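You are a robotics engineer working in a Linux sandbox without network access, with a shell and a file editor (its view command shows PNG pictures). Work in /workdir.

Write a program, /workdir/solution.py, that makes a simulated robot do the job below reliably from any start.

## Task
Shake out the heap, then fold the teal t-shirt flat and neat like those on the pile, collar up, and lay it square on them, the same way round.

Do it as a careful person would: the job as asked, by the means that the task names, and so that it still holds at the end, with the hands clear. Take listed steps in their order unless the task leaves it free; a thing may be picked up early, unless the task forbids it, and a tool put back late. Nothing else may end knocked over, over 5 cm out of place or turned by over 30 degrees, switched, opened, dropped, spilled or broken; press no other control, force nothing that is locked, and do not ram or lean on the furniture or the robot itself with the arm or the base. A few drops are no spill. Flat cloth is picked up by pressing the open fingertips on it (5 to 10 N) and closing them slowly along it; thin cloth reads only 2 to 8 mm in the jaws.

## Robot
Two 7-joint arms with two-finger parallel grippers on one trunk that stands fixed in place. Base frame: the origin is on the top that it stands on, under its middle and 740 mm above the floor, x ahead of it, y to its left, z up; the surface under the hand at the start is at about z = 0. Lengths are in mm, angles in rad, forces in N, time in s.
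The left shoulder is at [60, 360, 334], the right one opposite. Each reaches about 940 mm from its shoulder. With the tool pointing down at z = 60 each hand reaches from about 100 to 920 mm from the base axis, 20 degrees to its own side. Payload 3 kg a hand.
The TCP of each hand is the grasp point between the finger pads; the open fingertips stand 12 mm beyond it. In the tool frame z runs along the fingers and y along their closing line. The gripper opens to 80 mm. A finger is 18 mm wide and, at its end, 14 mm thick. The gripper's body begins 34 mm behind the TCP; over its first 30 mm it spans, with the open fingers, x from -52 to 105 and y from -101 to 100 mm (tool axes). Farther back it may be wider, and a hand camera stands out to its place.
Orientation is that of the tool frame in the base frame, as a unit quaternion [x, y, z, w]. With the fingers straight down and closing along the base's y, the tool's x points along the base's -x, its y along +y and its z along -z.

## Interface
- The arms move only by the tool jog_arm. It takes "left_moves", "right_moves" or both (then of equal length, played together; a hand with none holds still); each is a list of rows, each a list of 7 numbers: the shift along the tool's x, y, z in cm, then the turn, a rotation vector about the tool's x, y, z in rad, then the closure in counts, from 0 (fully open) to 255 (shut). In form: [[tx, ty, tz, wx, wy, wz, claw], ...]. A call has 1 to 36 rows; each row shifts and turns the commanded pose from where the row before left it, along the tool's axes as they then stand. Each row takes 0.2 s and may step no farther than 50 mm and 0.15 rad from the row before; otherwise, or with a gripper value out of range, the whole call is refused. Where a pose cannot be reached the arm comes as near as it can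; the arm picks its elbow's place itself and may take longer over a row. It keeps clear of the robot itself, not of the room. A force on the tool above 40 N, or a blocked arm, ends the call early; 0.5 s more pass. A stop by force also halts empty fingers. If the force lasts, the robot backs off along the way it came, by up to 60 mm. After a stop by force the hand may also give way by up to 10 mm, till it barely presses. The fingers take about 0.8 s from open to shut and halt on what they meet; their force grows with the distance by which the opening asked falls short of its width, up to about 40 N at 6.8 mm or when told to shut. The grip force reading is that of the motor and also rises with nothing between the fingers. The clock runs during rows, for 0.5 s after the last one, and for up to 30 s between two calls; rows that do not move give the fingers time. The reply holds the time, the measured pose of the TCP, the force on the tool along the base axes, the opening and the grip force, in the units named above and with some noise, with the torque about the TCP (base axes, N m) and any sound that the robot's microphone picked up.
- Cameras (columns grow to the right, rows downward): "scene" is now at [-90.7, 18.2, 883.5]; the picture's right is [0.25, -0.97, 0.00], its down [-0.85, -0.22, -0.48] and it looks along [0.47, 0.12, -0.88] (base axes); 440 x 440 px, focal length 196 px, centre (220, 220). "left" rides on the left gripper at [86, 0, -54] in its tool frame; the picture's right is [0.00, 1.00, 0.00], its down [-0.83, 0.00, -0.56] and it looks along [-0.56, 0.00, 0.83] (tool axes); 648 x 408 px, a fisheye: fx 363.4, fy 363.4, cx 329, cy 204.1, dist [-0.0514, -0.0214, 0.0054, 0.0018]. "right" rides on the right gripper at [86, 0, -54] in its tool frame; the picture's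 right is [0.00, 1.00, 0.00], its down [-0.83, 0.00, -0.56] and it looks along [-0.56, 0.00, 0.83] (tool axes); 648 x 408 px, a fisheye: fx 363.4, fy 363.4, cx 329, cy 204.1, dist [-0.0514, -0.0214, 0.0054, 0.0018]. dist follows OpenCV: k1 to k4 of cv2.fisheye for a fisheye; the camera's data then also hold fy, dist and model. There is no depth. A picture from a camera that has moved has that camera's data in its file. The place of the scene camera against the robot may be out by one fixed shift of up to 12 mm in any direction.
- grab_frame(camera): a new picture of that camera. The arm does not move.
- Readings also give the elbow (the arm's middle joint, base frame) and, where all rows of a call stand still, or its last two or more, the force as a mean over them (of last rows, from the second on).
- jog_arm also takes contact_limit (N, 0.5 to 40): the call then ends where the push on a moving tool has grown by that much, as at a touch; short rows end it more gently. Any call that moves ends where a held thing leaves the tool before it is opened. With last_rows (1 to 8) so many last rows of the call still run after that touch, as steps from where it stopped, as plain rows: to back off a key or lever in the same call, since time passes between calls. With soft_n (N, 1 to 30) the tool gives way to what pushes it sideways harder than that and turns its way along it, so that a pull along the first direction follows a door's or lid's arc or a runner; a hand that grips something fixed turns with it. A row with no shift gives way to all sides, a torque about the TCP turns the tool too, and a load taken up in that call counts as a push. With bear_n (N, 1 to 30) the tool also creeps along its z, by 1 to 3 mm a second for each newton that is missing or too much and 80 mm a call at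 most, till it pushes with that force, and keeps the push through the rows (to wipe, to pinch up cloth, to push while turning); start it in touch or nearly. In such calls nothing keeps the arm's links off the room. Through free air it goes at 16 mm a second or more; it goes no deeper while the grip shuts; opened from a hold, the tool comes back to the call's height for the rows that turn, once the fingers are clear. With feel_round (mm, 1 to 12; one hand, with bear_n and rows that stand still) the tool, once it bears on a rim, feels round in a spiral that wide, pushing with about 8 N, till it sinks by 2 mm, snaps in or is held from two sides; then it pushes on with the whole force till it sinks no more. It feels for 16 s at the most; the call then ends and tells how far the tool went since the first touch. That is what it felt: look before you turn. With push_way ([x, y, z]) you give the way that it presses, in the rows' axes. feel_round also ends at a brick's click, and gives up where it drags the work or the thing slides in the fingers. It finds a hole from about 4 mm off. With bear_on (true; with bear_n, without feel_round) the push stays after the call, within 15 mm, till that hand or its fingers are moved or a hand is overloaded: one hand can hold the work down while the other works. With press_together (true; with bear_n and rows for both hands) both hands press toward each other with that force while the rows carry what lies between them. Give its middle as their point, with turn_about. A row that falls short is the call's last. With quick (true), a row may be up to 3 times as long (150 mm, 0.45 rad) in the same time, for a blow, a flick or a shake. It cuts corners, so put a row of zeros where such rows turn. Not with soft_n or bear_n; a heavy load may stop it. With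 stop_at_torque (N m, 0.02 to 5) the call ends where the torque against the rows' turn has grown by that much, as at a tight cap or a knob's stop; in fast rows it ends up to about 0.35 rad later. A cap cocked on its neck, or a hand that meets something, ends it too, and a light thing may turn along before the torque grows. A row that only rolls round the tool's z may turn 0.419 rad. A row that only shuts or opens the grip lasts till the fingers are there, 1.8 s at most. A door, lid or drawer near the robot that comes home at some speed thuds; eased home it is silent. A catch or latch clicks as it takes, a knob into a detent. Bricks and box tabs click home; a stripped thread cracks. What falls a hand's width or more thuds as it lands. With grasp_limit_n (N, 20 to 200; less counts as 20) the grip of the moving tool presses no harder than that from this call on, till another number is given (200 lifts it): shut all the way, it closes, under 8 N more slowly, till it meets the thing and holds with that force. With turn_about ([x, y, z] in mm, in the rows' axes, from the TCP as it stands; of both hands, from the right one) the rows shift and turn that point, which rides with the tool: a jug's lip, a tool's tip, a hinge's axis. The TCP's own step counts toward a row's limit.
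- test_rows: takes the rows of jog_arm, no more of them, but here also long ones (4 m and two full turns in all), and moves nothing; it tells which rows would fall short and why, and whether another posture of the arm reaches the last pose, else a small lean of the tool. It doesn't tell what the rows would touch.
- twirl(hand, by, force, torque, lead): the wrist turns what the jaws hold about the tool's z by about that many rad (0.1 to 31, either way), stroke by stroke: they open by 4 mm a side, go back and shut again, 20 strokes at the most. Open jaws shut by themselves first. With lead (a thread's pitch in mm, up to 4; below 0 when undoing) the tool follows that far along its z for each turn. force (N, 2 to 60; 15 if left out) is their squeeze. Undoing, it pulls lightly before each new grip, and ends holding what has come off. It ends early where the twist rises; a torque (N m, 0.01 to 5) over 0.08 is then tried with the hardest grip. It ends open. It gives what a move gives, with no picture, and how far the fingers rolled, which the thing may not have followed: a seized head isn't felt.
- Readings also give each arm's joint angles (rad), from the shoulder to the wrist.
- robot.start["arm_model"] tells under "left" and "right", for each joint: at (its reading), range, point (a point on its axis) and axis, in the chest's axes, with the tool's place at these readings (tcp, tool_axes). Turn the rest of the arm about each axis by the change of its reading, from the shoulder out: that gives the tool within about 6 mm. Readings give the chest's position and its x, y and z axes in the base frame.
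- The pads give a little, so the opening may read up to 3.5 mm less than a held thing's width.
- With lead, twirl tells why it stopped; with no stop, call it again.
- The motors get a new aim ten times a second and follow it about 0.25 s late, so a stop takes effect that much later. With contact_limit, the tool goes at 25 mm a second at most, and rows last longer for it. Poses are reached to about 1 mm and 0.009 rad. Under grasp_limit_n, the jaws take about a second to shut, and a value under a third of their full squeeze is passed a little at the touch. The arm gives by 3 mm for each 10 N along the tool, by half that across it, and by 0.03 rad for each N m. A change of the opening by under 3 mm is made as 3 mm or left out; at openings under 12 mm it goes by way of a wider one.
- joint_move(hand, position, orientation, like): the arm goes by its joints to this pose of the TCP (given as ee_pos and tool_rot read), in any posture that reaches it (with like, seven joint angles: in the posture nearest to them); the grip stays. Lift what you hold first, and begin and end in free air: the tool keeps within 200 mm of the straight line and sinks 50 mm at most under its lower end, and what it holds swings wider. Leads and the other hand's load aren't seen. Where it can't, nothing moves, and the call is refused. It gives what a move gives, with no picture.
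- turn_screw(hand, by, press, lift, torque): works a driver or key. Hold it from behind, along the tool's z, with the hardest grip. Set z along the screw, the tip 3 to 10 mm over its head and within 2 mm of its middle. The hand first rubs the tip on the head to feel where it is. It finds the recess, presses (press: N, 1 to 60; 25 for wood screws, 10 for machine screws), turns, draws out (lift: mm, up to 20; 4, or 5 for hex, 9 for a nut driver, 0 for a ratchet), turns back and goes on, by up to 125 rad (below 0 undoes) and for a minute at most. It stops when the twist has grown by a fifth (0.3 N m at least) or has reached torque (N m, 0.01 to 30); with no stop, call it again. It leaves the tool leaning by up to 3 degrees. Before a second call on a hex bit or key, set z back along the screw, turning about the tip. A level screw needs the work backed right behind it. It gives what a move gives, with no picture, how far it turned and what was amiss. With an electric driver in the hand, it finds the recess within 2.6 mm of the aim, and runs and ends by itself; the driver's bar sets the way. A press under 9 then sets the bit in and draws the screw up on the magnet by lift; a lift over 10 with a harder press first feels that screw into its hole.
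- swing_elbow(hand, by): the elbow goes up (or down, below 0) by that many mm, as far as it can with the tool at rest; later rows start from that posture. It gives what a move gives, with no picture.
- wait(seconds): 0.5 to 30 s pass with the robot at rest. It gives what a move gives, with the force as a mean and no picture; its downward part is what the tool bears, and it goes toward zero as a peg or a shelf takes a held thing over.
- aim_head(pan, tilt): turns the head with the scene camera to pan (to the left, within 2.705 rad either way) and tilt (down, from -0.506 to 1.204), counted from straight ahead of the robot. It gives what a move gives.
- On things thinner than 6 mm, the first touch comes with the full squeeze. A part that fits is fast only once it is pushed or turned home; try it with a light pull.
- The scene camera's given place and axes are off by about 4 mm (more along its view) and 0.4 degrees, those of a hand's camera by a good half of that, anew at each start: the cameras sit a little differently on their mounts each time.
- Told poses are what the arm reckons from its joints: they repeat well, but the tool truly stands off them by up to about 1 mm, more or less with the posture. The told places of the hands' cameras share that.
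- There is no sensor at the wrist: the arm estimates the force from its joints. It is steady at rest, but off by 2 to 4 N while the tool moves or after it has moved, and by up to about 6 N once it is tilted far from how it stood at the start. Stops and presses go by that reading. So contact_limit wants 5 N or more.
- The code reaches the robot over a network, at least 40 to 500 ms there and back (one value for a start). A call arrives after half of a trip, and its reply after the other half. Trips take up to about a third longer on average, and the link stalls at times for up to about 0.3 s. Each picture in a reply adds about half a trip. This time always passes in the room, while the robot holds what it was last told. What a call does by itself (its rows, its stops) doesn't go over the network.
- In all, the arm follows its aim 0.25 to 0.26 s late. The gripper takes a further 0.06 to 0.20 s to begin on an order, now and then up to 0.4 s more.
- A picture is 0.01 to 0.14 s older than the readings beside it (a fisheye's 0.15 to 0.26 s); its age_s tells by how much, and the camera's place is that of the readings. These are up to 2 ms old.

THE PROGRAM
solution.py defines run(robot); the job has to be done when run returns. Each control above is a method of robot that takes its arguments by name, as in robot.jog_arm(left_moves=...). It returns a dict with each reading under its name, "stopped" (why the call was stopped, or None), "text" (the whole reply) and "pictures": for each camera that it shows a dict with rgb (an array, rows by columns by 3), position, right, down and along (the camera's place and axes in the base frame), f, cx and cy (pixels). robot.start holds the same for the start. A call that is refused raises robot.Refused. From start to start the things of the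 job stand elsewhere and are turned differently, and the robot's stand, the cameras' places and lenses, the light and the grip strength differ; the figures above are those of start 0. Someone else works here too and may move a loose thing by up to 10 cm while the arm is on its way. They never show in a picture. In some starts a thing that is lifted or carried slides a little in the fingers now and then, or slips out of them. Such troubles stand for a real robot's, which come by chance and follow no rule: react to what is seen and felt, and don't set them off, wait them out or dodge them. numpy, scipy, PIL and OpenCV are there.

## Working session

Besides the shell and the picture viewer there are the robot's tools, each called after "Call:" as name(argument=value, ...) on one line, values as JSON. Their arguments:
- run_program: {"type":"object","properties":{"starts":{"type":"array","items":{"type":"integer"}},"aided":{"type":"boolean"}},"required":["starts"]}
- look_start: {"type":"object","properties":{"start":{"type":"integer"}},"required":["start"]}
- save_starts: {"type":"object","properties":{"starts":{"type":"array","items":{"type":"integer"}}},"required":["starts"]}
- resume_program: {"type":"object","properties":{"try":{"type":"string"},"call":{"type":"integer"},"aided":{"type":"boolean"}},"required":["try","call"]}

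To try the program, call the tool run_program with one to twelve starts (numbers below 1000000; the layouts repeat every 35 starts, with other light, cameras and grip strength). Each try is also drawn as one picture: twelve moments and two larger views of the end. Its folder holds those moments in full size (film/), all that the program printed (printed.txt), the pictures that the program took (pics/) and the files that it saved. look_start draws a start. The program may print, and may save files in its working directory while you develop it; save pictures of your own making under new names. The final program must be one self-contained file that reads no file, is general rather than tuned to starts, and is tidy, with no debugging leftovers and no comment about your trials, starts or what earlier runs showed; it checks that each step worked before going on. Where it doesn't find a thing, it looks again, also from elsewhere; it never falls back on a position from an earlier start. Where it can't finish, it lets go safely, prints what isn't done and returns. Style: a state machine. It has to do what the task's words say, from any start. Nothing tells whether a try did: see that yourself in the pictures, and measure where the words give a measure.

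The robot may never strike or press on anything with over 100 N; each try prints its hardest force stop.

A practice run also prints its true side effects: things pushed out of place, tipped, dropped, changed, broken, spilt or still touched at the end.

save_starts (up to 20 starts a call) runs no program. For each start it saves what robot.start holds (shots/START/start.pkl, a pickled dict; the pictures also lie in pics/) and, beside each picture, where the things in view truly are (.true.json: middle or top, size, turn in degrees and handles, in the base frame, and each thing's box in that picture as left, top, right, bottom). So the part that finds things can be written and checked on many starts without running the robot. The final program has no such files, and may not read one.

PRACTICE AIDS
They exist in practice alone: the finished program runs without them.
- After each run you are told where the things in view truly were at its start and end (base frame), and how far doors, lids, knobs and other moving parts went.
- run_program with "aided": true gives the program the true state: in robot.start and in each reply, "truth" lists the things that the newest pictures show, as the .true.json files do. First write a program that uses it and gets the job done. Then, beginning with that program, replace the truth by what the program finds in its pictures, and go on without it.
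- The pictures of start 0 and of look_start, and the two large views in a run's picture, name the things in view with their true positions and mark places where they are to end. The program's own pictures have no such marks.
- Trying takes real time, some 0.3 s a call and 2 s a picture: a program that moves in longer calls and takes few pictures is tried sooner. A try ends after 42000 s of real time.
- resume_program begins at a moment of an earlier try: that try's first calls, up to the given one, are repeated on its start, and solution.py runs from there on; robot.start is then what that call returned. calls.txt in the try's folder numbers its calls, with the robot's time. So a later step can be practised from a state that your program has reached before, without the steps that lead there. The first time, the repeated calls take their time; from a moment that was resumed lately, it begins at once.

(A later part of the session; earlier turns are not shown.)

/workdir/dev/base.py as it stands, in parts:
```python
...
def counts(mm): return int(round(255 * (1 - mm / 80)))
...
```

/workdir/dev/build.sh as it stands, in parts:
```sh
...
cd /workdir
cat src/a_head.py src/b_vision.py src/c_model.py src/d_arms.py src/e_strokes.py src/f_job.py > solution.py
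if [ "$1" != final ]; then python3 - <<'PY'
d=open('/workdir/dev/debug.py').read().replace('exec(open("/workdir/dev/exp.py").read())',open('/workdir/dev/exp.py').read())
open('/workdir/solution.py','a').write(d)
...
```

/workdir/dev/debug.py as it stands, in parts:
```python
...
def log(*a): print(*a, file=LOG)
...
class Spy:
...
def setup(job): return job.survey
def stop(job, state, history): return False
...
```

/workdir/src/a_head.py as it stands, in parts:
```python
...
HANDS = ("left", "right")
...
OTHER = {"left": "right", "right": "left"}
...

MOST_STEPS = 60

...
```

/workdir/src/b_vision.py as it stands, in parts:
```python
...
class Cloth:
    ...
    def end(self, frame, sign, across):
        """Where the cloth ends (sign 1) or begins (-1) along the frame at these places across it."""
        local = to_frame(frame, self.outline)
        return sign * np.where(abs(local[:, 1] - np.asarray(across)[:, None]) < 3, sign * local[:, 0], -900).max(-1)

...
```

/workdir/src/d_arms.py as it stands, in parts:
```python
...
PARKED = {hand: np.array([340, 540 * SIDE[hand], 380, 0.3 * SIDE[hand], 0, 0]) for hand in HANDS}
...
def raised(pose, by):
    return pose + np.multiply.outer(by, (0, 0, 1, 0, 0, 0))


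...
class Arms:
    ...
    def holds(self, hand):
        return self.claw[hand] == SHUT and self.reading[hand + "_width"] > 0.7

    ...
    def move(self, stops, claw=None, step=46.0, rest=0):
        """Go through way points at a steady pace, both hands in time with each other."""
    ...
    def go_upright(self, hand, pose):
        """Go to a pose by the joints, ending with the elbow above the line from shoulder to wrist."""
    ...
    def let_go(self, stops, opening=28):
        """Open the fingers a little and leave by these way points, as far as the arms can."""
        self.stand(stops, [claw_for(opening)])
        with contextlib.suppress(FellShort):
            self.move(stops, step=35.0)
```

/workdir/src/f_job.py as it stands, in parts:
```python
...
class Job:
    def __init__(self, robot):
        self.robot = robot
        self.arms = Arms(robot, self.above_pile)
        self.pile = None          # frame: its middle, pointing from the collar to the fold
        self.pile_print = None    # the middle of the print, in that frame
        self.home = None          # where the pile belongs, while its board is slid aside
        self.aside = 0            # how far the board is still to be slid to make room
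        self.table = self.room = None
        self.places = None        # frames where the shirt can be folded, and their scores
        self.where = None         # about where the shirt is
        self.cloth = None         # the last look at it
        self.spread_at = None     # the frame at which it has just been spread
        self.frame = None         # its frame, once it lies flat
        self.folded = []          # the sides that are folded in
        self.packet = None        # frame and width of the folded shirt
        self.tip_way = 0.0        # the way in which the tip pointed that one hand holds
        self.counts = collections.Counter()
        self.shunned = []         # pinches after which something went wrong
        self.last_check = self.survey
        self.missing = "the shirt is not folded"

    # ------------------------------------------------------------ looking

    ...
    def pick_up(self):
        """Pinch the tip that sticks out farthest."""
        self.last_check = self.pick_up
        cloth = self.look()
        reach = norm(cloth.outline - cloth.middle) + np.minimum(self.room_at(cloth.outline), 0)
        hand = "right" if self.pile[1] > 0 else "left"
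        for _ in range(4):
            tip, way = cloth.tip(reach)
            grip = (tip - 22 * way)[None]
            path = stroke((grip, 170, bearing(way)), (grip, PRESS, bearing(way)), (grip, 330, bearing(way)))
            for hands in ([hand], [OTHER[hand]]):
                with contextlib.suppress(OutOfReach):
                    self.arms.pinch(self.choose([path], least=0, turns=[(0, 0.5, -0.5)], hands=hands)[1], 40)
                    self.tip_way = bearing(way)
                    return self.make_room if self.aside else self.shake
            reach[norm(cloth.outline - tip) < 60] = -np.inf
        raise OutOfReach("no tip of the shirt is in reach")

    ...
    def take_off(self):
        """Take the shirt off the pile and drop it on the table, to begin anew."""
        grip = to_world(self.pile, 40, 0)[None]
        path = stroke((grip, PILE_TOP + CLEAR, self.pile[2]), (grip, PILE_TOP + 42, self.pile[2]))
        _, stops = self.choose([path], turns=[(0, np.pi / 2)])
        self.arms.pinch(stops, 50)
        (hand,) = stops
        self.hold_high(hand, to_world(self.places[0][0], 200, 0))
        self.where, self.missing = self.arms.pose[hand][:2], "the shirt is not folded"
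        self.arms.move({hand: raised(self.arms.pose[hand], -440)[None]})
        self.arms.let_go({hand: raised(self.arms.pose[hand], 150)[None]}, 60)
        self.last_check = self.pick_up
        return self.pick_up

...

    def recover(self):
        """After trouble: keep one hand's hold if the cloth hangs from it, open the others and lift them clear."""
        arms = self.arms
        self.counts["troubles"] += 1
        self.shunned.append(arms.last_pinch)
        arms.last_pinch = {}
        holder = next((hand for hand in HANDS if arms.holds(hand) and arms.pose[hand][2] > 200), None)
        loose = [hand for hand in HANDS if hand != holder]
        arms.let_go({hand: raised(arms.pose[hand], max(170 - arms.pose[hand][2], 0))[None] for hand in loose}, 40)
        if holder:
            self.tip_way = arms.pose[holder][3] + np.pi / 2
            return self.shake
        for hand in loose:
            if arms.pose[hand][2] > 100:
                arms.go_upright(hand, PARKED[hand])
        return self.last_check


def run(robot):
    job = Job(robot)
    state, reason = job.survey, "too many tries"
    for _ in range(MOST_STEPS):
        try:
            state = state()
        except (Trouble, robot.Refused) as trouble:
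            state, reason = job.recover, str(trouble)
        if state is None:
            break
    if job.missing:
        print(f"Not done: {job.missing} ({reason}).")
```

```bash
cd /workdir && python3 - <<'E'
def sub(p,a,b):
    s=open(p).read(); assert a in s,(p,a); open(p,'w').write(s.replace(a,b))
def between(p,a,b,new):
    s=open(p).read(); i=s.index(a); j=s.index(b,i) if b else len(s); open(p,'w').write(s[:i]+new+s[j:])
p='src/f_job.py'
between(p,'    def recover',None,'''    # ------------------------------------------------------------ states: when something goes wrong

    def recover(self):
        """Keep one hand's hold if the cloth hangs from it; else open the hands, lift them clear and look again."""
        arms = self.arms
        self.counts["troubles"] += 1
        self.shunned.append(arms.last_pinch)
        arms.last_pinch = {}
        holder = next((hand for hand in HANDS if arms.holds(hand) and arms.pose[hand][2] > 200), None)
        if holder and self.counts["troubles"] % 3:
            arms.release([OTHER[holder]])
            self.tip_way = arms.pose[holder][3] + np.pi / 2
            return self.shake
        arms.release(HANDS)
        for hand in HANDS:
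            arms.go_upright(hand, PARKED[hand])
        if self.last_check in (self.assess, self.check_sides, self.check_packet) and not self.counts["troubles"] % 3:
            return self.pick_up
        return self.last_check

    def give_up(self):
        self.last_check = self.give_up
        self.arms.release(HANDS)
        return self.return_pile

    def work(self, state, most_steps, most_troubles):
        """Run the states from this one on; tell whether they came to their end."""
        self.counts["troubles"] = 0
        for _ in range(most_steps):
            try:
                state = state()
            except (Trouble, self.robot.Refused) as trouble:
                state, self.trouble = self.recover, str(trouble)
            if state is None or self.counts["troubles"] > most_troubles:
                break
        return state is None


def run(robot):
    job = Job(robot)
    if not job.work(job.survey, MOST_STEPS, MOST_TROUBLES):
        job.work(job.give_up, 8, 2)
    if job.missing:
        print(f"Not done: {job.missing}. Last trouble: {job.trouble}.")
    if job.home is not None:
        print("Not done: the pile's board is not back in its place.")
''')
sub(p,'''        self.missing = "the shirt is not folded"

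    # ---''','''        self.missing, self.trouble = "the shirt is not folded", "none"

    # ---''')
sub('src/a_head.py','MOST_STEPS = 60','MOST_STEPS = 110\nMOST_TROUBLES = 14')
open('src/d_arms.py','a').write('''
    def release(self, hands):
        """From wherever they are: set down what these hands hold, open them and lift them clear."""
        laden = [hand for hand in hands if self.holds(hand) and self.pose[hand][2] > 200]
        if laden:
            with contextlib.suppress(Trouble):
                self.move({hand: raised(self.pose[hand], 150 - self.pose[hand][2])[None] for hand in laden})
        self.let_go({hand: raised(self.pose[hand], max(200 - self.pose[hand][2], 0))[None] for hand in hands}, 40)
''')
sub(p,'''        self.arms.move({hand: raised(self.arms.pose[hand], -440)[None]})
        self.arms.let_go({hand: raised(self.arms.pose[hand], 150)[None]}, 60)
        self.last_check = self.pick_up
''','''        self.last_check = self.pick_up
        self.arms.release([hand])
''')
p='dev/debug.py'
between(p,'def run(robot):',None,'''def run(robot):
    job = Job(Spy(robot)); history = []
    state = setup(job); t0 = time.time()
    for _ in range(MOST_STEPS):
        log("STATE", state.__name__, "call", job.robot.n, "t", job.arms.reading["time"], "real %.0f" % (time.time() - t0)); history.append(state.__name__)
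        try:
            pickle.dump({k: v for k, v in job.__dict__.items() if k not in ("robot", "arms", "cloth", "last_check", "table", "room")}, open("job_%03d.pkl" % job.robot.n, "wb"))
            state = state()
        except (Trouble, robot.Refused) as trouble:
            log("TROUBLE", trouble); state = job.recover; history.append("!" + str(trouble)[:40])
        except Exception:
            log(traceback.format_exc()); history.append("CRASH"); break
        log("   pile", job.pile, "frame", job.frame, job.packet and np.round(job.packet[1:]))
        if state is None or stop(job, state, history): break
    print(" ".join(h for h in history if h not in ("assess", "check_sides", "check_packet", "take_far_tip", "shake", "survey", "check_pile", "recover")))
''')
E
dev/build.sh && (python3 dev/mock.py 0 4 1 21 30 > /tmp/m1.txt 2>&1 & python3 dev/mock.py 3 12 2 26 27 > /tmp/m2.txt 2>&1; wait); cat /tmp/m1.txt /tmp/m2.txt | cut -c1-600
```

```text
0: pick_up spread turn_over turn_over turn_over turn_over turn_over turn_over turn_over turn_over turn_over turn_over turn_over turn_over
4: pick_up spread turn_over fold_side fold_side fold_half carry return_pile
1: !!! SHORT left (array([778., 251., 244.]), 20, 0.01, array([0.07, 1.28, 0.08, 0.2 , 0.15, 2.04, 0.55]))
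!!! SHORT left (array([340., 540., 380.]), 313, 0.24, array([-0.4 ,  0.86, -1.8 ,  0.2 ,  1.58,  2.55, -0.4 ]))
!!! SHORT left (array([479.,  20., 344.]), 117, 0.1, array([ 0.7 ,  1.16, -1.39,  0.2 ,  1.57,  2.42,  0.62]))
!!! SHORT left (array([414.,  44., 110.]), 341, 0.13, array([ 0.82,  1.21, -0.84,  0.2 ,  0.78,  1.93,  0.65]))
!!! SHORT left (array([414.,  44.,  23.]), 377, 0.05, array([ 0.67,  1.31,  0.24,  0.2 , -0.23,  1.67,  0.76]))
!!! SHORT left (array([414.,  44.,  23.]), 377, 0.06, array([ 0.67,  1.31,  0.25,  0.2 , -0.23,  1.67,  0.77]))
!!! SHORT left (array([414.,  44.,  23.]), 377, 0.06, array([ 0.67,  1.31,  0.25,  0.2 , -0.23,  1.67,  0.77]))
!!! SHORT left (array([694., 108., 380.]), 56, 0.05, array([ 0.25,  1.18,  1.67,  0.2 , -1.58,  2.03, -0.02]))
!!! SHORT left (array([400., 272.,  35.]), 379, 0.29, array([ 0.13,  1.73,  1.56,  0.2 , -1.58,  1.71, -0.15]))
!!! SHORT left (array([400., 272.,  35.]), 379, 0.29, array([ 0.13,  1.73,  1.56,  0.2 , -1.57,  1.71, -0.15]))
!!! SHORT left (array([383., 282., 110.]), 392, 0.35, array([ 0.12,  1.58,  1.6 ,  0.2 , -1.57,  1.91, -0.16]))
!!! SHORT left (array([500.,  29., 514.]), 36, 0.03, array([ 0.38,  1.02,  2.14,  0.2 , -1.56,  2.58,  0.95]))
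!!! SHORT left (array([778., 251., 244.]), 15, 0.0, array([0.06, 1.08, 0.07, 0.57, 0.15, 1.88, 0.53]))
!!! SHORT left (array([778., 251., 244.]), 16, 0.0, array([0.07, 1.21, 0.08, 0.33, 0.15, 1.99, 0.54]))
!!! SHORT left (array([340., 540., 380.]), 316, 0.24, array([-0.3 ,  0.89, -1.93,  0.33,  1.57,  2.56, -0.49]))
!!! SHORT left (array([778., 251., 244.]), 19, 0.01, array([0.07, 1.27, 0.08, 0.23, 0.15, 2.03, 0.55]))
!!! SHORT left (array([340., 540., 380.]), 314, 0.24, array([-0.38,  0.87, -1.83,  0.23,  1.58,  2.55, -0.42]))
!!! SHORT left (array([778., 251., 244.]), 20, 0.01, array([0.05, 0.99, 0.08, 0.73, 0.15, 1.8 , 0.52]))
!!! SHORT left (array([778., 251., 244.]), 20, 0.01, array([0.05, 0.99, 0.08, 0.73, 0.15, 1.8 , 0.52]))
!!! SHORT left (array([778., 251., 244.]), 20, 0.01, array([0.05, 0.99, 0.08, 0.73, 0.15, 1.8 , 0.52]))
pick_up make_room spread turn_over fold_side fold_side fold_half bring_pile !the pile's board is out of reach bring_pile !the pile's board is out of reach carry return_pile !the pile's board is out of reach
21: pick_up make_room spread turn_over fold_side fold_side fold_half bring_pile carry return_pile
30: pick_up spread turn_over fold_side fold_side fold_half bring_pile carry return_pile
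3: pick_up spread turn_over fold_side fold_side fold_half carry return_pile
12: pick_up spread turn_over fold_side fold_side fold_half bring_pile carry return_pile
2: !!! SHORT left (array([783., 277., 244.]), 26, 0.01, array([0.04, 1.32, 0.09, 0.14, 0.13, 2.08, 0.52]))
!!! SHORT left (array([340., 540., 380.]), 311, 0.24, array([-0.69,  0.85,  1.73,  0.15, -1.57,  2.54, -0.17]))
!!! SHORT left (array([468.,  26., 344.]), 125, 0.1, array([ 0.47,  1.21,  1.99,  0.15, -1.57,  2.43,  0.83]))
!!! SHORT left (array([401.,  50., 110.]), 283, 0.25, array([ 0.65,  1.58,  1.61,  0.15, -1.6 ,  1.82,  0.78]))
!!! SHORT left (array([401.,  50.,  23.]), 286, 0.2, array([ 0.65,  1.73,  1.57,  0.15, -1.58,  1.62,  0.78]))
!!! SHORT left (array([401.,  50.,  23.]), 278, 0.23, array([ 0.67,  1.73,  0.91,  0.15, -0.92,  1.56,  0.77]))
!!! SHORT left (array([401.,  50.,  23.]), 278, 0.23, array([ 0.67,  1.73,  0.91,  0.15, -0.92,  1.56,  0.77]))
!!! SHORT left (array([688.,  47., 380.]), 39, 0.04, array([ 0.37,  1.18,  1.64,  0.15, -1.58,  2.  , -0.22]))
!!! SHORT left (array([443., 279.,  35.]), 342, 0.27, array([ 0.12,  1.73,  1.57,  0.15, -1.58,  1.68, -0.47]))
!!! SHORT left (array([443., 279.,  35.]), 342, 0.27, array([ 0.12,  1.73,  1.57,  0.15, -1.58,  1.68, -0.47]))
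!!! SHORT left (array([428., 293., 110.]), 355, 0.32, array([ 0.09,  1.58,  1.59,  0.15, -1.58,  1.88, -0.5 ]))
!!! SHORT left (array([482.,  38., 514.]), 47, 0.03, array([ 0.42,  0.98,  2.09,  0.15, -1.54,  2.6 ,  0.92]))
!!! SHORT left (array([783., 277., 244.]), 19, 0.01, array([0.03, 1.08, 0.07, 0.57, 0.14, 1.89, 0.49]))
!!! SHORT left (array([783., 277., 244.]), 26, 0.01, array([0.02, 0.96, 0.08, 0.79, 0.14, 1.78, 0.48]))
!!! SHORT left (array([783., 277., 244.]), 26, 0.01, array([0.02, 0.96, 0.08, 0.79, 0.14, 1.78, 0.48]))
pick_up make_room spread turn_over fold_side fold_side fold_half bring_pile !the pile's board is out of reach bring_pile !the pile's board is out of reach carry !the arms cannot reach
26: !!! SHORT left (array([814., 315., 244.]), 43, 0.04, array([-0.08,  1.05,  0.23,  0.66,  0.  ,  1.81,  0.48]))
!!! SHORT left (array([787., 347., 253.]), 18, 0.0, array([-0.05,  1.08,  0.06,  0.55,  0.1 ,  1.9 ,  0.4 ]))
!!! SHORT left (array([816., 313., 244.]), 43, 0.04, array([-0.07,  1.08,  0.22,  0.59,  0.  ,  1.84,  0.48]))
!!! SHORT left (array([789., 346., 253.]), 17, 0.01, array([-0.09,  1.08,  0.18,  0.56,  0.01,  1.88,  0.42]))
!!! SHORT left (array([816., 313., 244.]), 49, 0.04, array([-0.1 ,  0.98,  0.24,  0.79,  0.  ,  1.75,  0.48]))
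!!! SHORT left (array([788., 346., 253.]), 26, 0.01, array([-0.06,  0.95,  0.07,  0.79,  0.1 ,  1.78,  0.39]))
!!! SHORT left (array([816., 313., 244.]), 50, 0.04, array([-0.1 ,  0.98,  0.24,  0.79,  0.  ,  1.75,  0.48]))
!!! SHORT left (array([788., 346., 253.]), 26, 0.01, array([-0.06,  0.95,  0.07,  0.79,  0.1 ,  1.78,  0.39]))
pick_up make_room spread turn_over fold_side fold_side fold_half bring_pile !the pile's board is out of reach bring_pile !the pile's board is out of reach carry !the arms cannot reach
27: pick_up make_room spread turn_over fold_side fold_side fold_half carry return_pile
```

```bash
cd /workdir && grep -v " jog \|joint_move\|grab_frame" /tmp/mock0/log.txt | cut -c1-220 | sed -n 1,50p; grep -h "search" /tmp/mock{1,2,21,26,27,30}/log.txt | head -0; for i in 1 2 21 26 27 30; do echo $i; grep "search" /tmp/mock$i/log.txt | head -3; done
```

```text
{'hem_inset': 4, 'hem_gap': 30, 'sleeve_inset': 10, 'one_hand': False, 'carry_drag': 30}
STATE survey call 0 t 0.0 real 0
   2 aim_head {'pan': 0.0, 'tilt': 0.95}
   search [194.29  33.92  -0.43] 1.7 cpu 13.3
   pile [518.83 488.5    0.18] frame None None
STATE pick_up call 5 t 6.7 real 14
   hold [39.11] {'right': array([339.97, 187.83,  16.  ,   0.71,   0.  ,   0.  ])}
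   pile [518.83 488.5    0.18] frame None None
STATE shake call 11 t 20.3 real 15
   search [400.   120.    -1.57] 37.3 cpu 0.8
   hold [38.16] {'right': array([400., 120., 610.,   0.,   0.,   0.])}
   pile [518.83 488.5    0.18] frame None None
STATE take_far_tip call 15 t 30.3 real 16
   hold [38.04] {'left': array([412.  ,  43.99,  18.  ,  -0.  ,   0.  ,   0.  ]), 'right': array([ 400., -280.,  130.,    0.,    0.,    0.])}
   pile [518.83 488.5    0.18] frame None None
STATE spread call 21 t 41.2 real 16
   search [608.77 -41.26   2.71] 36.8 cpu 0.8
   hold [38.12] {'left': array([546.76,  88.69, 323.  ,  -0.18,   0.  ,   0.  ]), 'right': array([ 469.81, -265.74,  323.  ,   -0.18,    0.  ,    0.  ])}
   pile [518.83 488.5    0.18] frame None None
STATE assess call 25 t 50.4 real 17
   pile [518.83 488.5    0.18] frame [608.46 -41.15  -3.57] None
STATE turn_over call 27 t 53.8 real 17
   chose [399.51 228.14  -1.55] -15.9 {'left': array([664.76,  90.53,  16.  ,  -0.43,  -0.35,   0.  ]), 'right': array([ 542.43, -170.02,   16.  ,    1.14,    0.  ,    0.  ])}
   pile [518.83 488.5    0.18] frame [608.46 -41.15  -3.57] None
STATE assess call 35 t 72.9 real 20
   hold [20.99] {'left': array([474.66, -36.22, 150.  ,  -3.12,  -0.35,   0.  ]), 'right': array([336.7 , -39.57, 150.  ,   0.02,  -0.35,   0.  ])}
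   hold [-0.96] {'left': array([461.45, 219.53,  16.  ,  -3.12,  -0.35,   0.  ]), 'right': array([337.49, 216.53,  16.  ,   0.02,  -0.17,   0.  ])}
   hold [38.75] {'left': array([545.52, 217.57,  16.  ,  -1.55,   0.  ,   0.  ]), 'right': array([612.17, -96.9 ,  16.  ,   1.6 ,   0.  ,   0.  ])}
   hold [-8.59] {'left': array([253.61, 210.49,  16.  ,  -1.55,   0.2 ,   0.  ]), 'right': array([ 202.29, -106.85,   16.  ,    1.6 ,    0.  ,    0.  ])}
   pile [518.83 488.5    0.18] frame [399.23 228.03  -1.55] None
STATE turn_over call 38 t 82.1 real 20
   search [637.24 -97.61   2.72] 24.8 cpu 7.0
   hold [34.22] {'left': array([542.48, 227.86,  16.  ,  -3.12,  -0.17,   0.  ]), 'right': array([254.47, 218.54,  16.  ,   0.02,   0.  ,   0.  ])}
   pile [518.83 488.5    0.18] frame [399.23 228.03  -1.55] None
STATE assess call 46 t 104.2 real 29
   hold [-56.19] {'left': array([366.68, -51.29, 150.  ,   1.15,   0.  ,   0.  ]), 'right': array([423.64,  74.41, 150.  ,   4.29,  -0.35,   0.  ])}
   hold [24.96] {'left': array([653.93, -37.64,  16.  ,  -2.  ,  -0.35,   0.  ]), 'right': array([ 602.74, -150.58,   16.  ,    1.15,   -0.17,    0.  ])}
   hold [37.65] {'left': array([ 252.25, -148.74,   16.  ,   -0.43,    0.  ,    0.  ]), 'right': array([ 564.42, -225.44,   16.  ,   -0.43,    0.  ,    0.  ])}
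   hold [37.83] {'left': array([421.49, 224.7 ,  16.  ,  -0.43,   0.  ,   0.  ]), 'right': array([684.96,  40.52,  16.  ,  -0.43,   0.  ,   0.  ])}
   pile [518.83 488.5    0.18] frame [637.44 -98.24  -3.57] None
STATE turn_over call 48 t 108.6 real 30
   search [ 381.54 -255.98    1.52] -10.5 cpu 9.1
   hold [20.31] {'left': array([693.01,  34.31,  16.  ,  -2.  ,   0.  ,   0.  ]), 'right': array([ 570.57, -228.19,   16.  ,   -0.43,   -0.35,    0.  ])}
   pile [518.83 488.5    0.18] frame [637.44 -98.24  -3.57] None
STATE assess call 56 t 129.5 real 41
   hold [23.39] {'left': array([326.3 ,  12.96, 150.  ,  -0.05,  -0.35,   0.  ]), 'right': array([464.11,   5.71, 150.  ,   3.09,  -0.35,   0.  ])}
   hold [-1.44] {'left': array([ 319.85, -243.05,   16.  ,   -0.05,   -0.17,    0.  ]), 'right': array([ 443.68, -249.57,   16.  ,    3.09,   -0.35,    0.  ])}
   hold [-36.97] {'left': array([193.85,  84.02,  16.  ,  -1.62,   0.  ,   0.  ]), 'right': array([ 236.17, -234.65,   16.  ,    1.52,    0.2 ,    0.  ])}
   hold [38.76] {'left': array([603.29,  62.48,  16.  ,  -1.62,   0.  ,   0.  ]), 'right': array([ 527.77, -249.98,   16.  ,    1.52,    0.  ,    0.  ])}
   pile [518.83 488.5    0.18] frame [ 381.24 -256.3     1.52] None
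1
   search [122.05 -10.96  -0.69] -47.9 cpu 9.5
   search [185.48  30.73  -0.39] 10.6 cpu 9.9
   search [191.56  41.81  -0.43] 13.8 cpu 9.9
2
   search [97.56 20.07 -0.65] -47.8 cpu 10.2
   search [472.32 236.25  -2.05] -10.6 cpu 11.0
   search [468.57 238.4   -2.05] -11.1 cpu 11.1
21
   search [349.26 125.79  -1.94] -28.4 cpu 9.7
   search [243.11 222.47  -0.62] 10.8 cpu 9.9
   search [247.44 224.46  -0.62] 11.4 cpu 9.8
26
   search [457.66  74.92  -2.16] -15.7 cpu 10.3
   search [454.93 202.37  -1.82] 19.2 cpu 10.1
   search [448.94 198.22  -1.84] 19.5 cpu 9.8
27
   search [349.02 129.18  -1.9 ] -27.4 cpu 9.9
   search [172.96  65.26  -0.42] -5.0 cpu 9.3
   search [176.88  67.49  -0.41] -6.0 cpu 9.4
30
   search [194.46  79.04  -0.33] -21.7 cpu 9.7
   search [194.46  79.04  -0.33] -21.7 cpu 9.8
   search [400.   120.    -1.57] 37.3 cpu 0.9
```

```bash
cd /workdir; wc -l src/*.py dev/*.py; cat src/a_head.py src/c_model.py
```

```text
   91 src/a_head.py
  196 src/b_vision.py
  141 src/c_model.py
  169 src/d_arms.py
  107 src/e_strokes.py
  623 src/f_job.py
   32 dev/armdata.py
   87 dev/base.py
   55 dev/debug.py
   23 dev/exp.py
   17 dev/geo.py
   30 dev/kin.py
   22 dev/layview.py
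   90 dev/mock.py
   18 dev/places.py
   23 dev/seq.py
   18 dev/spreadview.py
   22 dev/tight.py
   19 dev/view.py
 1783 total
"""Shake out the heaped t-shirt, fold it like those on the pile and lay it on them.

A state machine: each state makes one move with the cloth, looks at the result and
names the next state. Lengths are in mm, angles in rad, all in the base frame.
"""
import collections
import contextlib
import itertools

import cv2
import numpy as np
from scipy.spatial.transform import Rotation

HANDS = ("left", "right")
SIDE = {"left": 1, "right": -1}
OTHER = {"left": "right", "right": "left"}

# The shirt, lying flat. Its own frame starts in the middle of the hem and points to the collar.
BODY_WIDTH = 320
BODY_LENGTH = 432
ARMPIT = 250
CUFF = (325, 225)

# The pile and its board. The pile's frame starts in its middle and points from the collar to the fold.
PILE_SIZE = (222, 184)
PILE_TOP = 51
BOARD_SIZE = (300, 240)
BOARD_MIDDLE = (8, -4)

MOST_STEPS = 110
MOST_TROUBLES = 14


class Trouble(Exception):
    """A step did not go as planned."""


class FellShort(Trouble):
    """An arm could not follow its way."""


class OutOfReach(Trouble):
    """The arms have no good way to make a move."""


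# ---------------------------------------------------------------- plane geometry

def heading(angle):
    return np.stack([np.cos(angle), np.sin(angle)], -1)


def bearing(v):
    return np.arctan2(v[..., 1], v[..., 0])


def norm(v):
    return np.linalg.norm(v, axis=-1)


def unit(v):
    return v / np.maximum(norm(v), 1e-9)[..., None]


def wrap(angle, period=2 * np.pi):
    return (angle + period / 2) % period - period / 2


def to_world(frame, along, across):
    """A frame is (x, y, angle); across counts to the left of its direction."""
    frame = np.asarray(frame, float)
    along, across = np.asarray(along)[..., None], np.asarray(across)[..., None]
    return frame[..., :2] + along * heading(frame[..., 2]) + across * heading(frame[..., 2] + np.pi / 2)


def to_frame(frame, points):
    offset = np.asarray(points, float) - frame[:2]
    return np.stack([offset @ heading(frame[2]), offset @ heading(frame[2] + np.pi / 2)], -1)


def beside(frame, size, points):
    """How far points lie outside a rectangle of this size round the frame's origin."""
    return (abs(to_frame(frame, points[..., :2])) - np.divide(size, 2)).max(-1)


def slid(frame, distance):
    """The frame moved to its left, by one distance or by each of many."""
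    return np.insert(to_world(frame, 0, distance), 2, frame[2], -1)


def board_under(pile):
    return np.r_[to_world(pile, *BOARD_MIDDLE), pile[2]]


# ---------------------------------------------------------------- what the arms can do
# A pose is (x, y, z, yaw, lean, roll). With all angles 0 the fingers point down and close along y;
# lean tilts the tool about its closing line, camera upward, and roll tilts it across that line.

SHOULDER = {hand: np.array([60.0, 360.0 * SIDE[hand], 334.0]) for hand in HANDS}
UPPER_ARM, FOREARM, WRIST_OFFSET, WRIST_TO_TCP = 327, 393, 88, 207
WRIST_REACH = (190, 715)
NEAREST_PRESS = 250  # nearer to its shoulder than this, an arm is too stiff to press gently
TWIST_RANGE = (-2.07, 3.64)
COLUMNS = ((0, 0, 450, 38), (60, 360, 334, 72), (60, -360, 334, 72))  # post and shoulders: x, y, top, radius
LEANS = (0.0, 0.2, 0.4, -0.17, -0.35)
HAND_BALLS = np.array([[0, 0, -145, 52], [0, 0, -95, 50], [0, 68, -66, 42], [0, -68, -66, 42],
                       [78, 0, -62, 36], [0, 0, -12, 28]], float)
BALL_RADII = np.r_[75, 72, 62, 58, 58, 56, 56, HAND_BALLS[:, 3]]
BALL_SWING = np.r_[0, 0, 20, 45, 45, 45, 0, np.zeros(len(HAND_BALLS))]
HAND_UNDERSIDE = np.array([[0, 100, -34], [0, -100, -34], [-45, 0, -34], [100, 0, -34], [0, 30, 10], [0, -30, 10]], float)
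CAMERA_MOUNT = np.array([86, 0, -54.0])
ENOUGH = 40
ALIKE = (30, 30, 30, 0.2, 0.1, 0.1)  # poses that differ by less count as the same


def tool_axes(poses):
    """The tool's x, y and z in the base frame, as rows."""
    yaw, lean, roll = (np.asarray(poses, float)[..., i, None] for i in (3, 4, 5))
    ahead = np.concatenate([np.cos(yaw), np.sin(yaw), 0 * yaw], -1)
    across = np.concatenate([-np.sin(yaw), np.cos(yaw), 0 * yaw], -1)
    up = np.array([0, 0, 1.0])
    x, z = up * np.sin(lean) - ahead * np.cos(lean), -ahead * np.sin(lean) - up * np.cos(lean)
    return np.stack([x, across * np.cos(roll) + z * np.sin(roll), z * np.cos(roll) - across * np.sin(roll)], -2)


def twist_of(hand, poses):
    """How far the last joint has the tool turned, counted toward the other arm."""
    return -SIDE[hand] * (poses[..., 3] - bearing(poses[..., :2] - SHOULDER[hand][:2]))


def arm_shape(hand, poses, obstacle):
    """Balls (x, y, z, radius) that cover the arm in these poses, and its slack to its limits in mm."""
    axes = tool_axes(poses)
    tcp, fingers, shoulder = poses[..., :3], axes[..., 2, :], SHOULDER[hand]
    flange = tcp - WRIST_TO_TCP * fingers
    out = flange - shoulder
    wrist = flange - WRIST_OFFSET * unit(out - (out * fingers).sum(-1, keepdims=True) * fingers)
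    span = norm(wrist - shoulder)
    way = unit(wrist - shoulder)
    left = unit(np.cross([0, 0, 1.0], out))
    along = np.clip((span ** 2 + UPPER_ARM ** 2 - FOREARM ** 2) / (2 * span), -UPPER_ARM, UPPER_ARM)[..., None]
    elbow = shoulder + along * way + np.sqrt(UPPER_ARM ** 2 - along ** 2) * np.cross(way, left)
    bulge = -SIDE[hand] * left
    links = [shoulder + 0 * elbow, elbow, 0.67 * elbow + 0.33 * wrist, 0.33 * elbow + 0.67 * wrist + 40 * bulge,
             wrist, wrist + 72 * bulge, flange]
    centres = np.concatenate([np.stack(links, -2), tcp[..., None, :] + HAND_BALLS[:, :3] @ axes], -2)
    # A nearly straight wrist swings wide, the more so with the hand tilted sideways.
    bend = (np.cross(unit(wrist - elbow), fingers) * left).sum(-1)
    swing = np.arctan2(abs((fingers * left).sum(-1)) + 0.1, bend + 0.08)
    radii = BALL_RADII + np.clip(swing - 0.3, 0, 1)[..., None] * BALL_SWING
    twist = twist_of(hand, poses)
    limits = [span - WRIST_REACH[0], 2 * (WRIST_REACH[1] - span), 35 * (2 - swing),
              norm(tcp[..., :2] - shoulder[:2]) + np.maximum(tcp[..., 2] - 25, 0) - NEAREST_PRESS,
              200 * (twist - TWIST_RANGE[0]), 200 * (TWIST_RANGE[1] - twist),
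              obstacle(tcp[..., None, :] + HAND_UNDERSIDE @ axes).min(-1)]
    for x, y, top, radius in COLUMNS:
        away = np.hypot(norm(centres[..., :2] - (x, y)), np.maximum(centres[..., 2] - top, 0)) - radii - radius
        limits.append(away[..., len(links) - 1 if (x, y) == tuple(shoulder[:2]) else 1:].min(-1))
    return np.concatenate([centres, radii[..., None]], -1), np.min(limits, 0)


def clearance(balls, others):
    here, there = balls[..., :3], others[..., :3]
    squares = (here ** 2).sum(-1)[..., :, None] + (there ** 2).sum(-1)[..., None, :] - 2 * here @ there.swapaxes(-1, -2)
    return (np.sqrt(np.maximum(squares, 0)) - balls[..., :, None, 3] - others[..., None, :, 3]).min((-1, -2))


def stroke(*stops):
    """Way points of one grip, each given as (place, height, direction of the closing line)."""
    rows = [np.stack(np.broadcast_arrays(place[..., 0], place[..., 1], height, closing), -1) for place, height, closing in stops]
    return np.stack(np.broadcast_arrays(*rows), -2)


def ways_to_hold(hand, path, turns, obstacle, held):
    """Each way of turning and leaning the hand along a stroke, as (poses, balls, slack, cost)."""
    for turn in turns:
        yaw = path[..., 3] + turn - np.pi / 2
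        if held is None:
            twists = twist_of(hand, np.concatenate([path[..., :3], yaw[..., None]], -1))
            off_middle = -SIDE[hand] * ((twists.max(-1) + twists.min(-1)) / 2 - np.mean(TWIST_RANGE))
            half_turns = [-np.floor(off_middle / np.pi) - more for more in (0, 1)]
        else:
            half_turns = [np.round((held[3] - yaw[..., 0]) / np.pi)]
        for half_turn, lean in itertools.product(half_turns, LEANS):
            angles = np.stack(np.broadcast_arrays(yaw + np.pi * half_turn[..., None], lean, 0.0), -1)
            poses = np.concatenate([path[..., :3], angles], -1)
            balls, slack = arm_shape(hand, poses, obstacle)
            cost = 12 * abs(lean) + 5 * abs(turn) + abs(twist_of(hand, poses) - 0.5).mean(-1)
            yield poses, balls, np.minimum(slack.min(-1), ENOUGH), cost


def best_hold(paths, obstacle, turns=None, hands=None, held=None, shunned=()):
    """The best hands, turns and leans for strokes that are played together, for many candidates.

    Gives a score for each candidate (about the least slack in mm) and each hand's poses, which
    are NaN for a hand that takes no part. turns lists for each stroke by what angles its closing
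    line may be changed; held gives the present poses of hands that already hold the cloth;
    shunned lists pinches that have failed, each as the hands' poses.
    """
    best = np.full(len(paths[0]), -np.inf)
    chosen = {hand: np.full(paths[0].shape[:-1] + (6,), np.nan) for hand in HANDS}
    for order in [hands] if hands else itertools.permutations(HANDS, len(paths)):
        options = [list(ways_to_hold(hand, path, free, obstacle, held[hand] if held else None))
                   for hand, path, free in zip(order, paths, turns or [[0]] * 2)]
        for choice in itertools.product(*options):
            poses, balls, slacks, costs = zip(*choice)
            cost = sum(costs)
            for pinch, (hand, way) in itertools.product(shunned, zip(order, poses)):
                cost = cost + 8 * (abs(way[:, 1] - pinch.get(hand, np.inf)) < ALIKE).all(-1)
            score = np.min(slacks, 0) - cost
            hopeful = np.flatnonzero(score > best)
            if len(order) == 2 and len(hopeful):
                apart = clearance(balls[0][hopeful], balls[1][hopeful]).min(-1)
                score[hopeful] = np.minimum(score[hopeful], apart - cost[hopeful])
            better = score > best
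            best[better] = score[better]
            for hand in HANDS:
                chosen[hand][better] = poses[order.index(hand)][better] if hand in order else np.nan
    return best, chosen


def search(room_for, arms_for, angles):
    """Frames on the table with their scores, best first: a coarse sweep, then tries round the best."""
    frames = np.array(list(itertools.product(np.arange(60, 780, 20), np.arange(-480, 480, 20), angles)))
    frames = frames[np.argsort(-room_for(frames))[:700]]
    scores = room_for(frames) + arms_for(frames)
    random = np.random.default_rng(0)
    for spread in (16, 8):
        best = np.repeat(frames[np.argsort(-scores)[:25]], 10, 0)
        tries = best + random.normal(0, (spread, spread, spread / 200), best.shape)
        frames, scores = np.r_[frames, tries], np.r_[scores, room_for(tries) + arms_for(tries)]
    order = np.argsort(-scores)
    return frames[order], scores[order]
```

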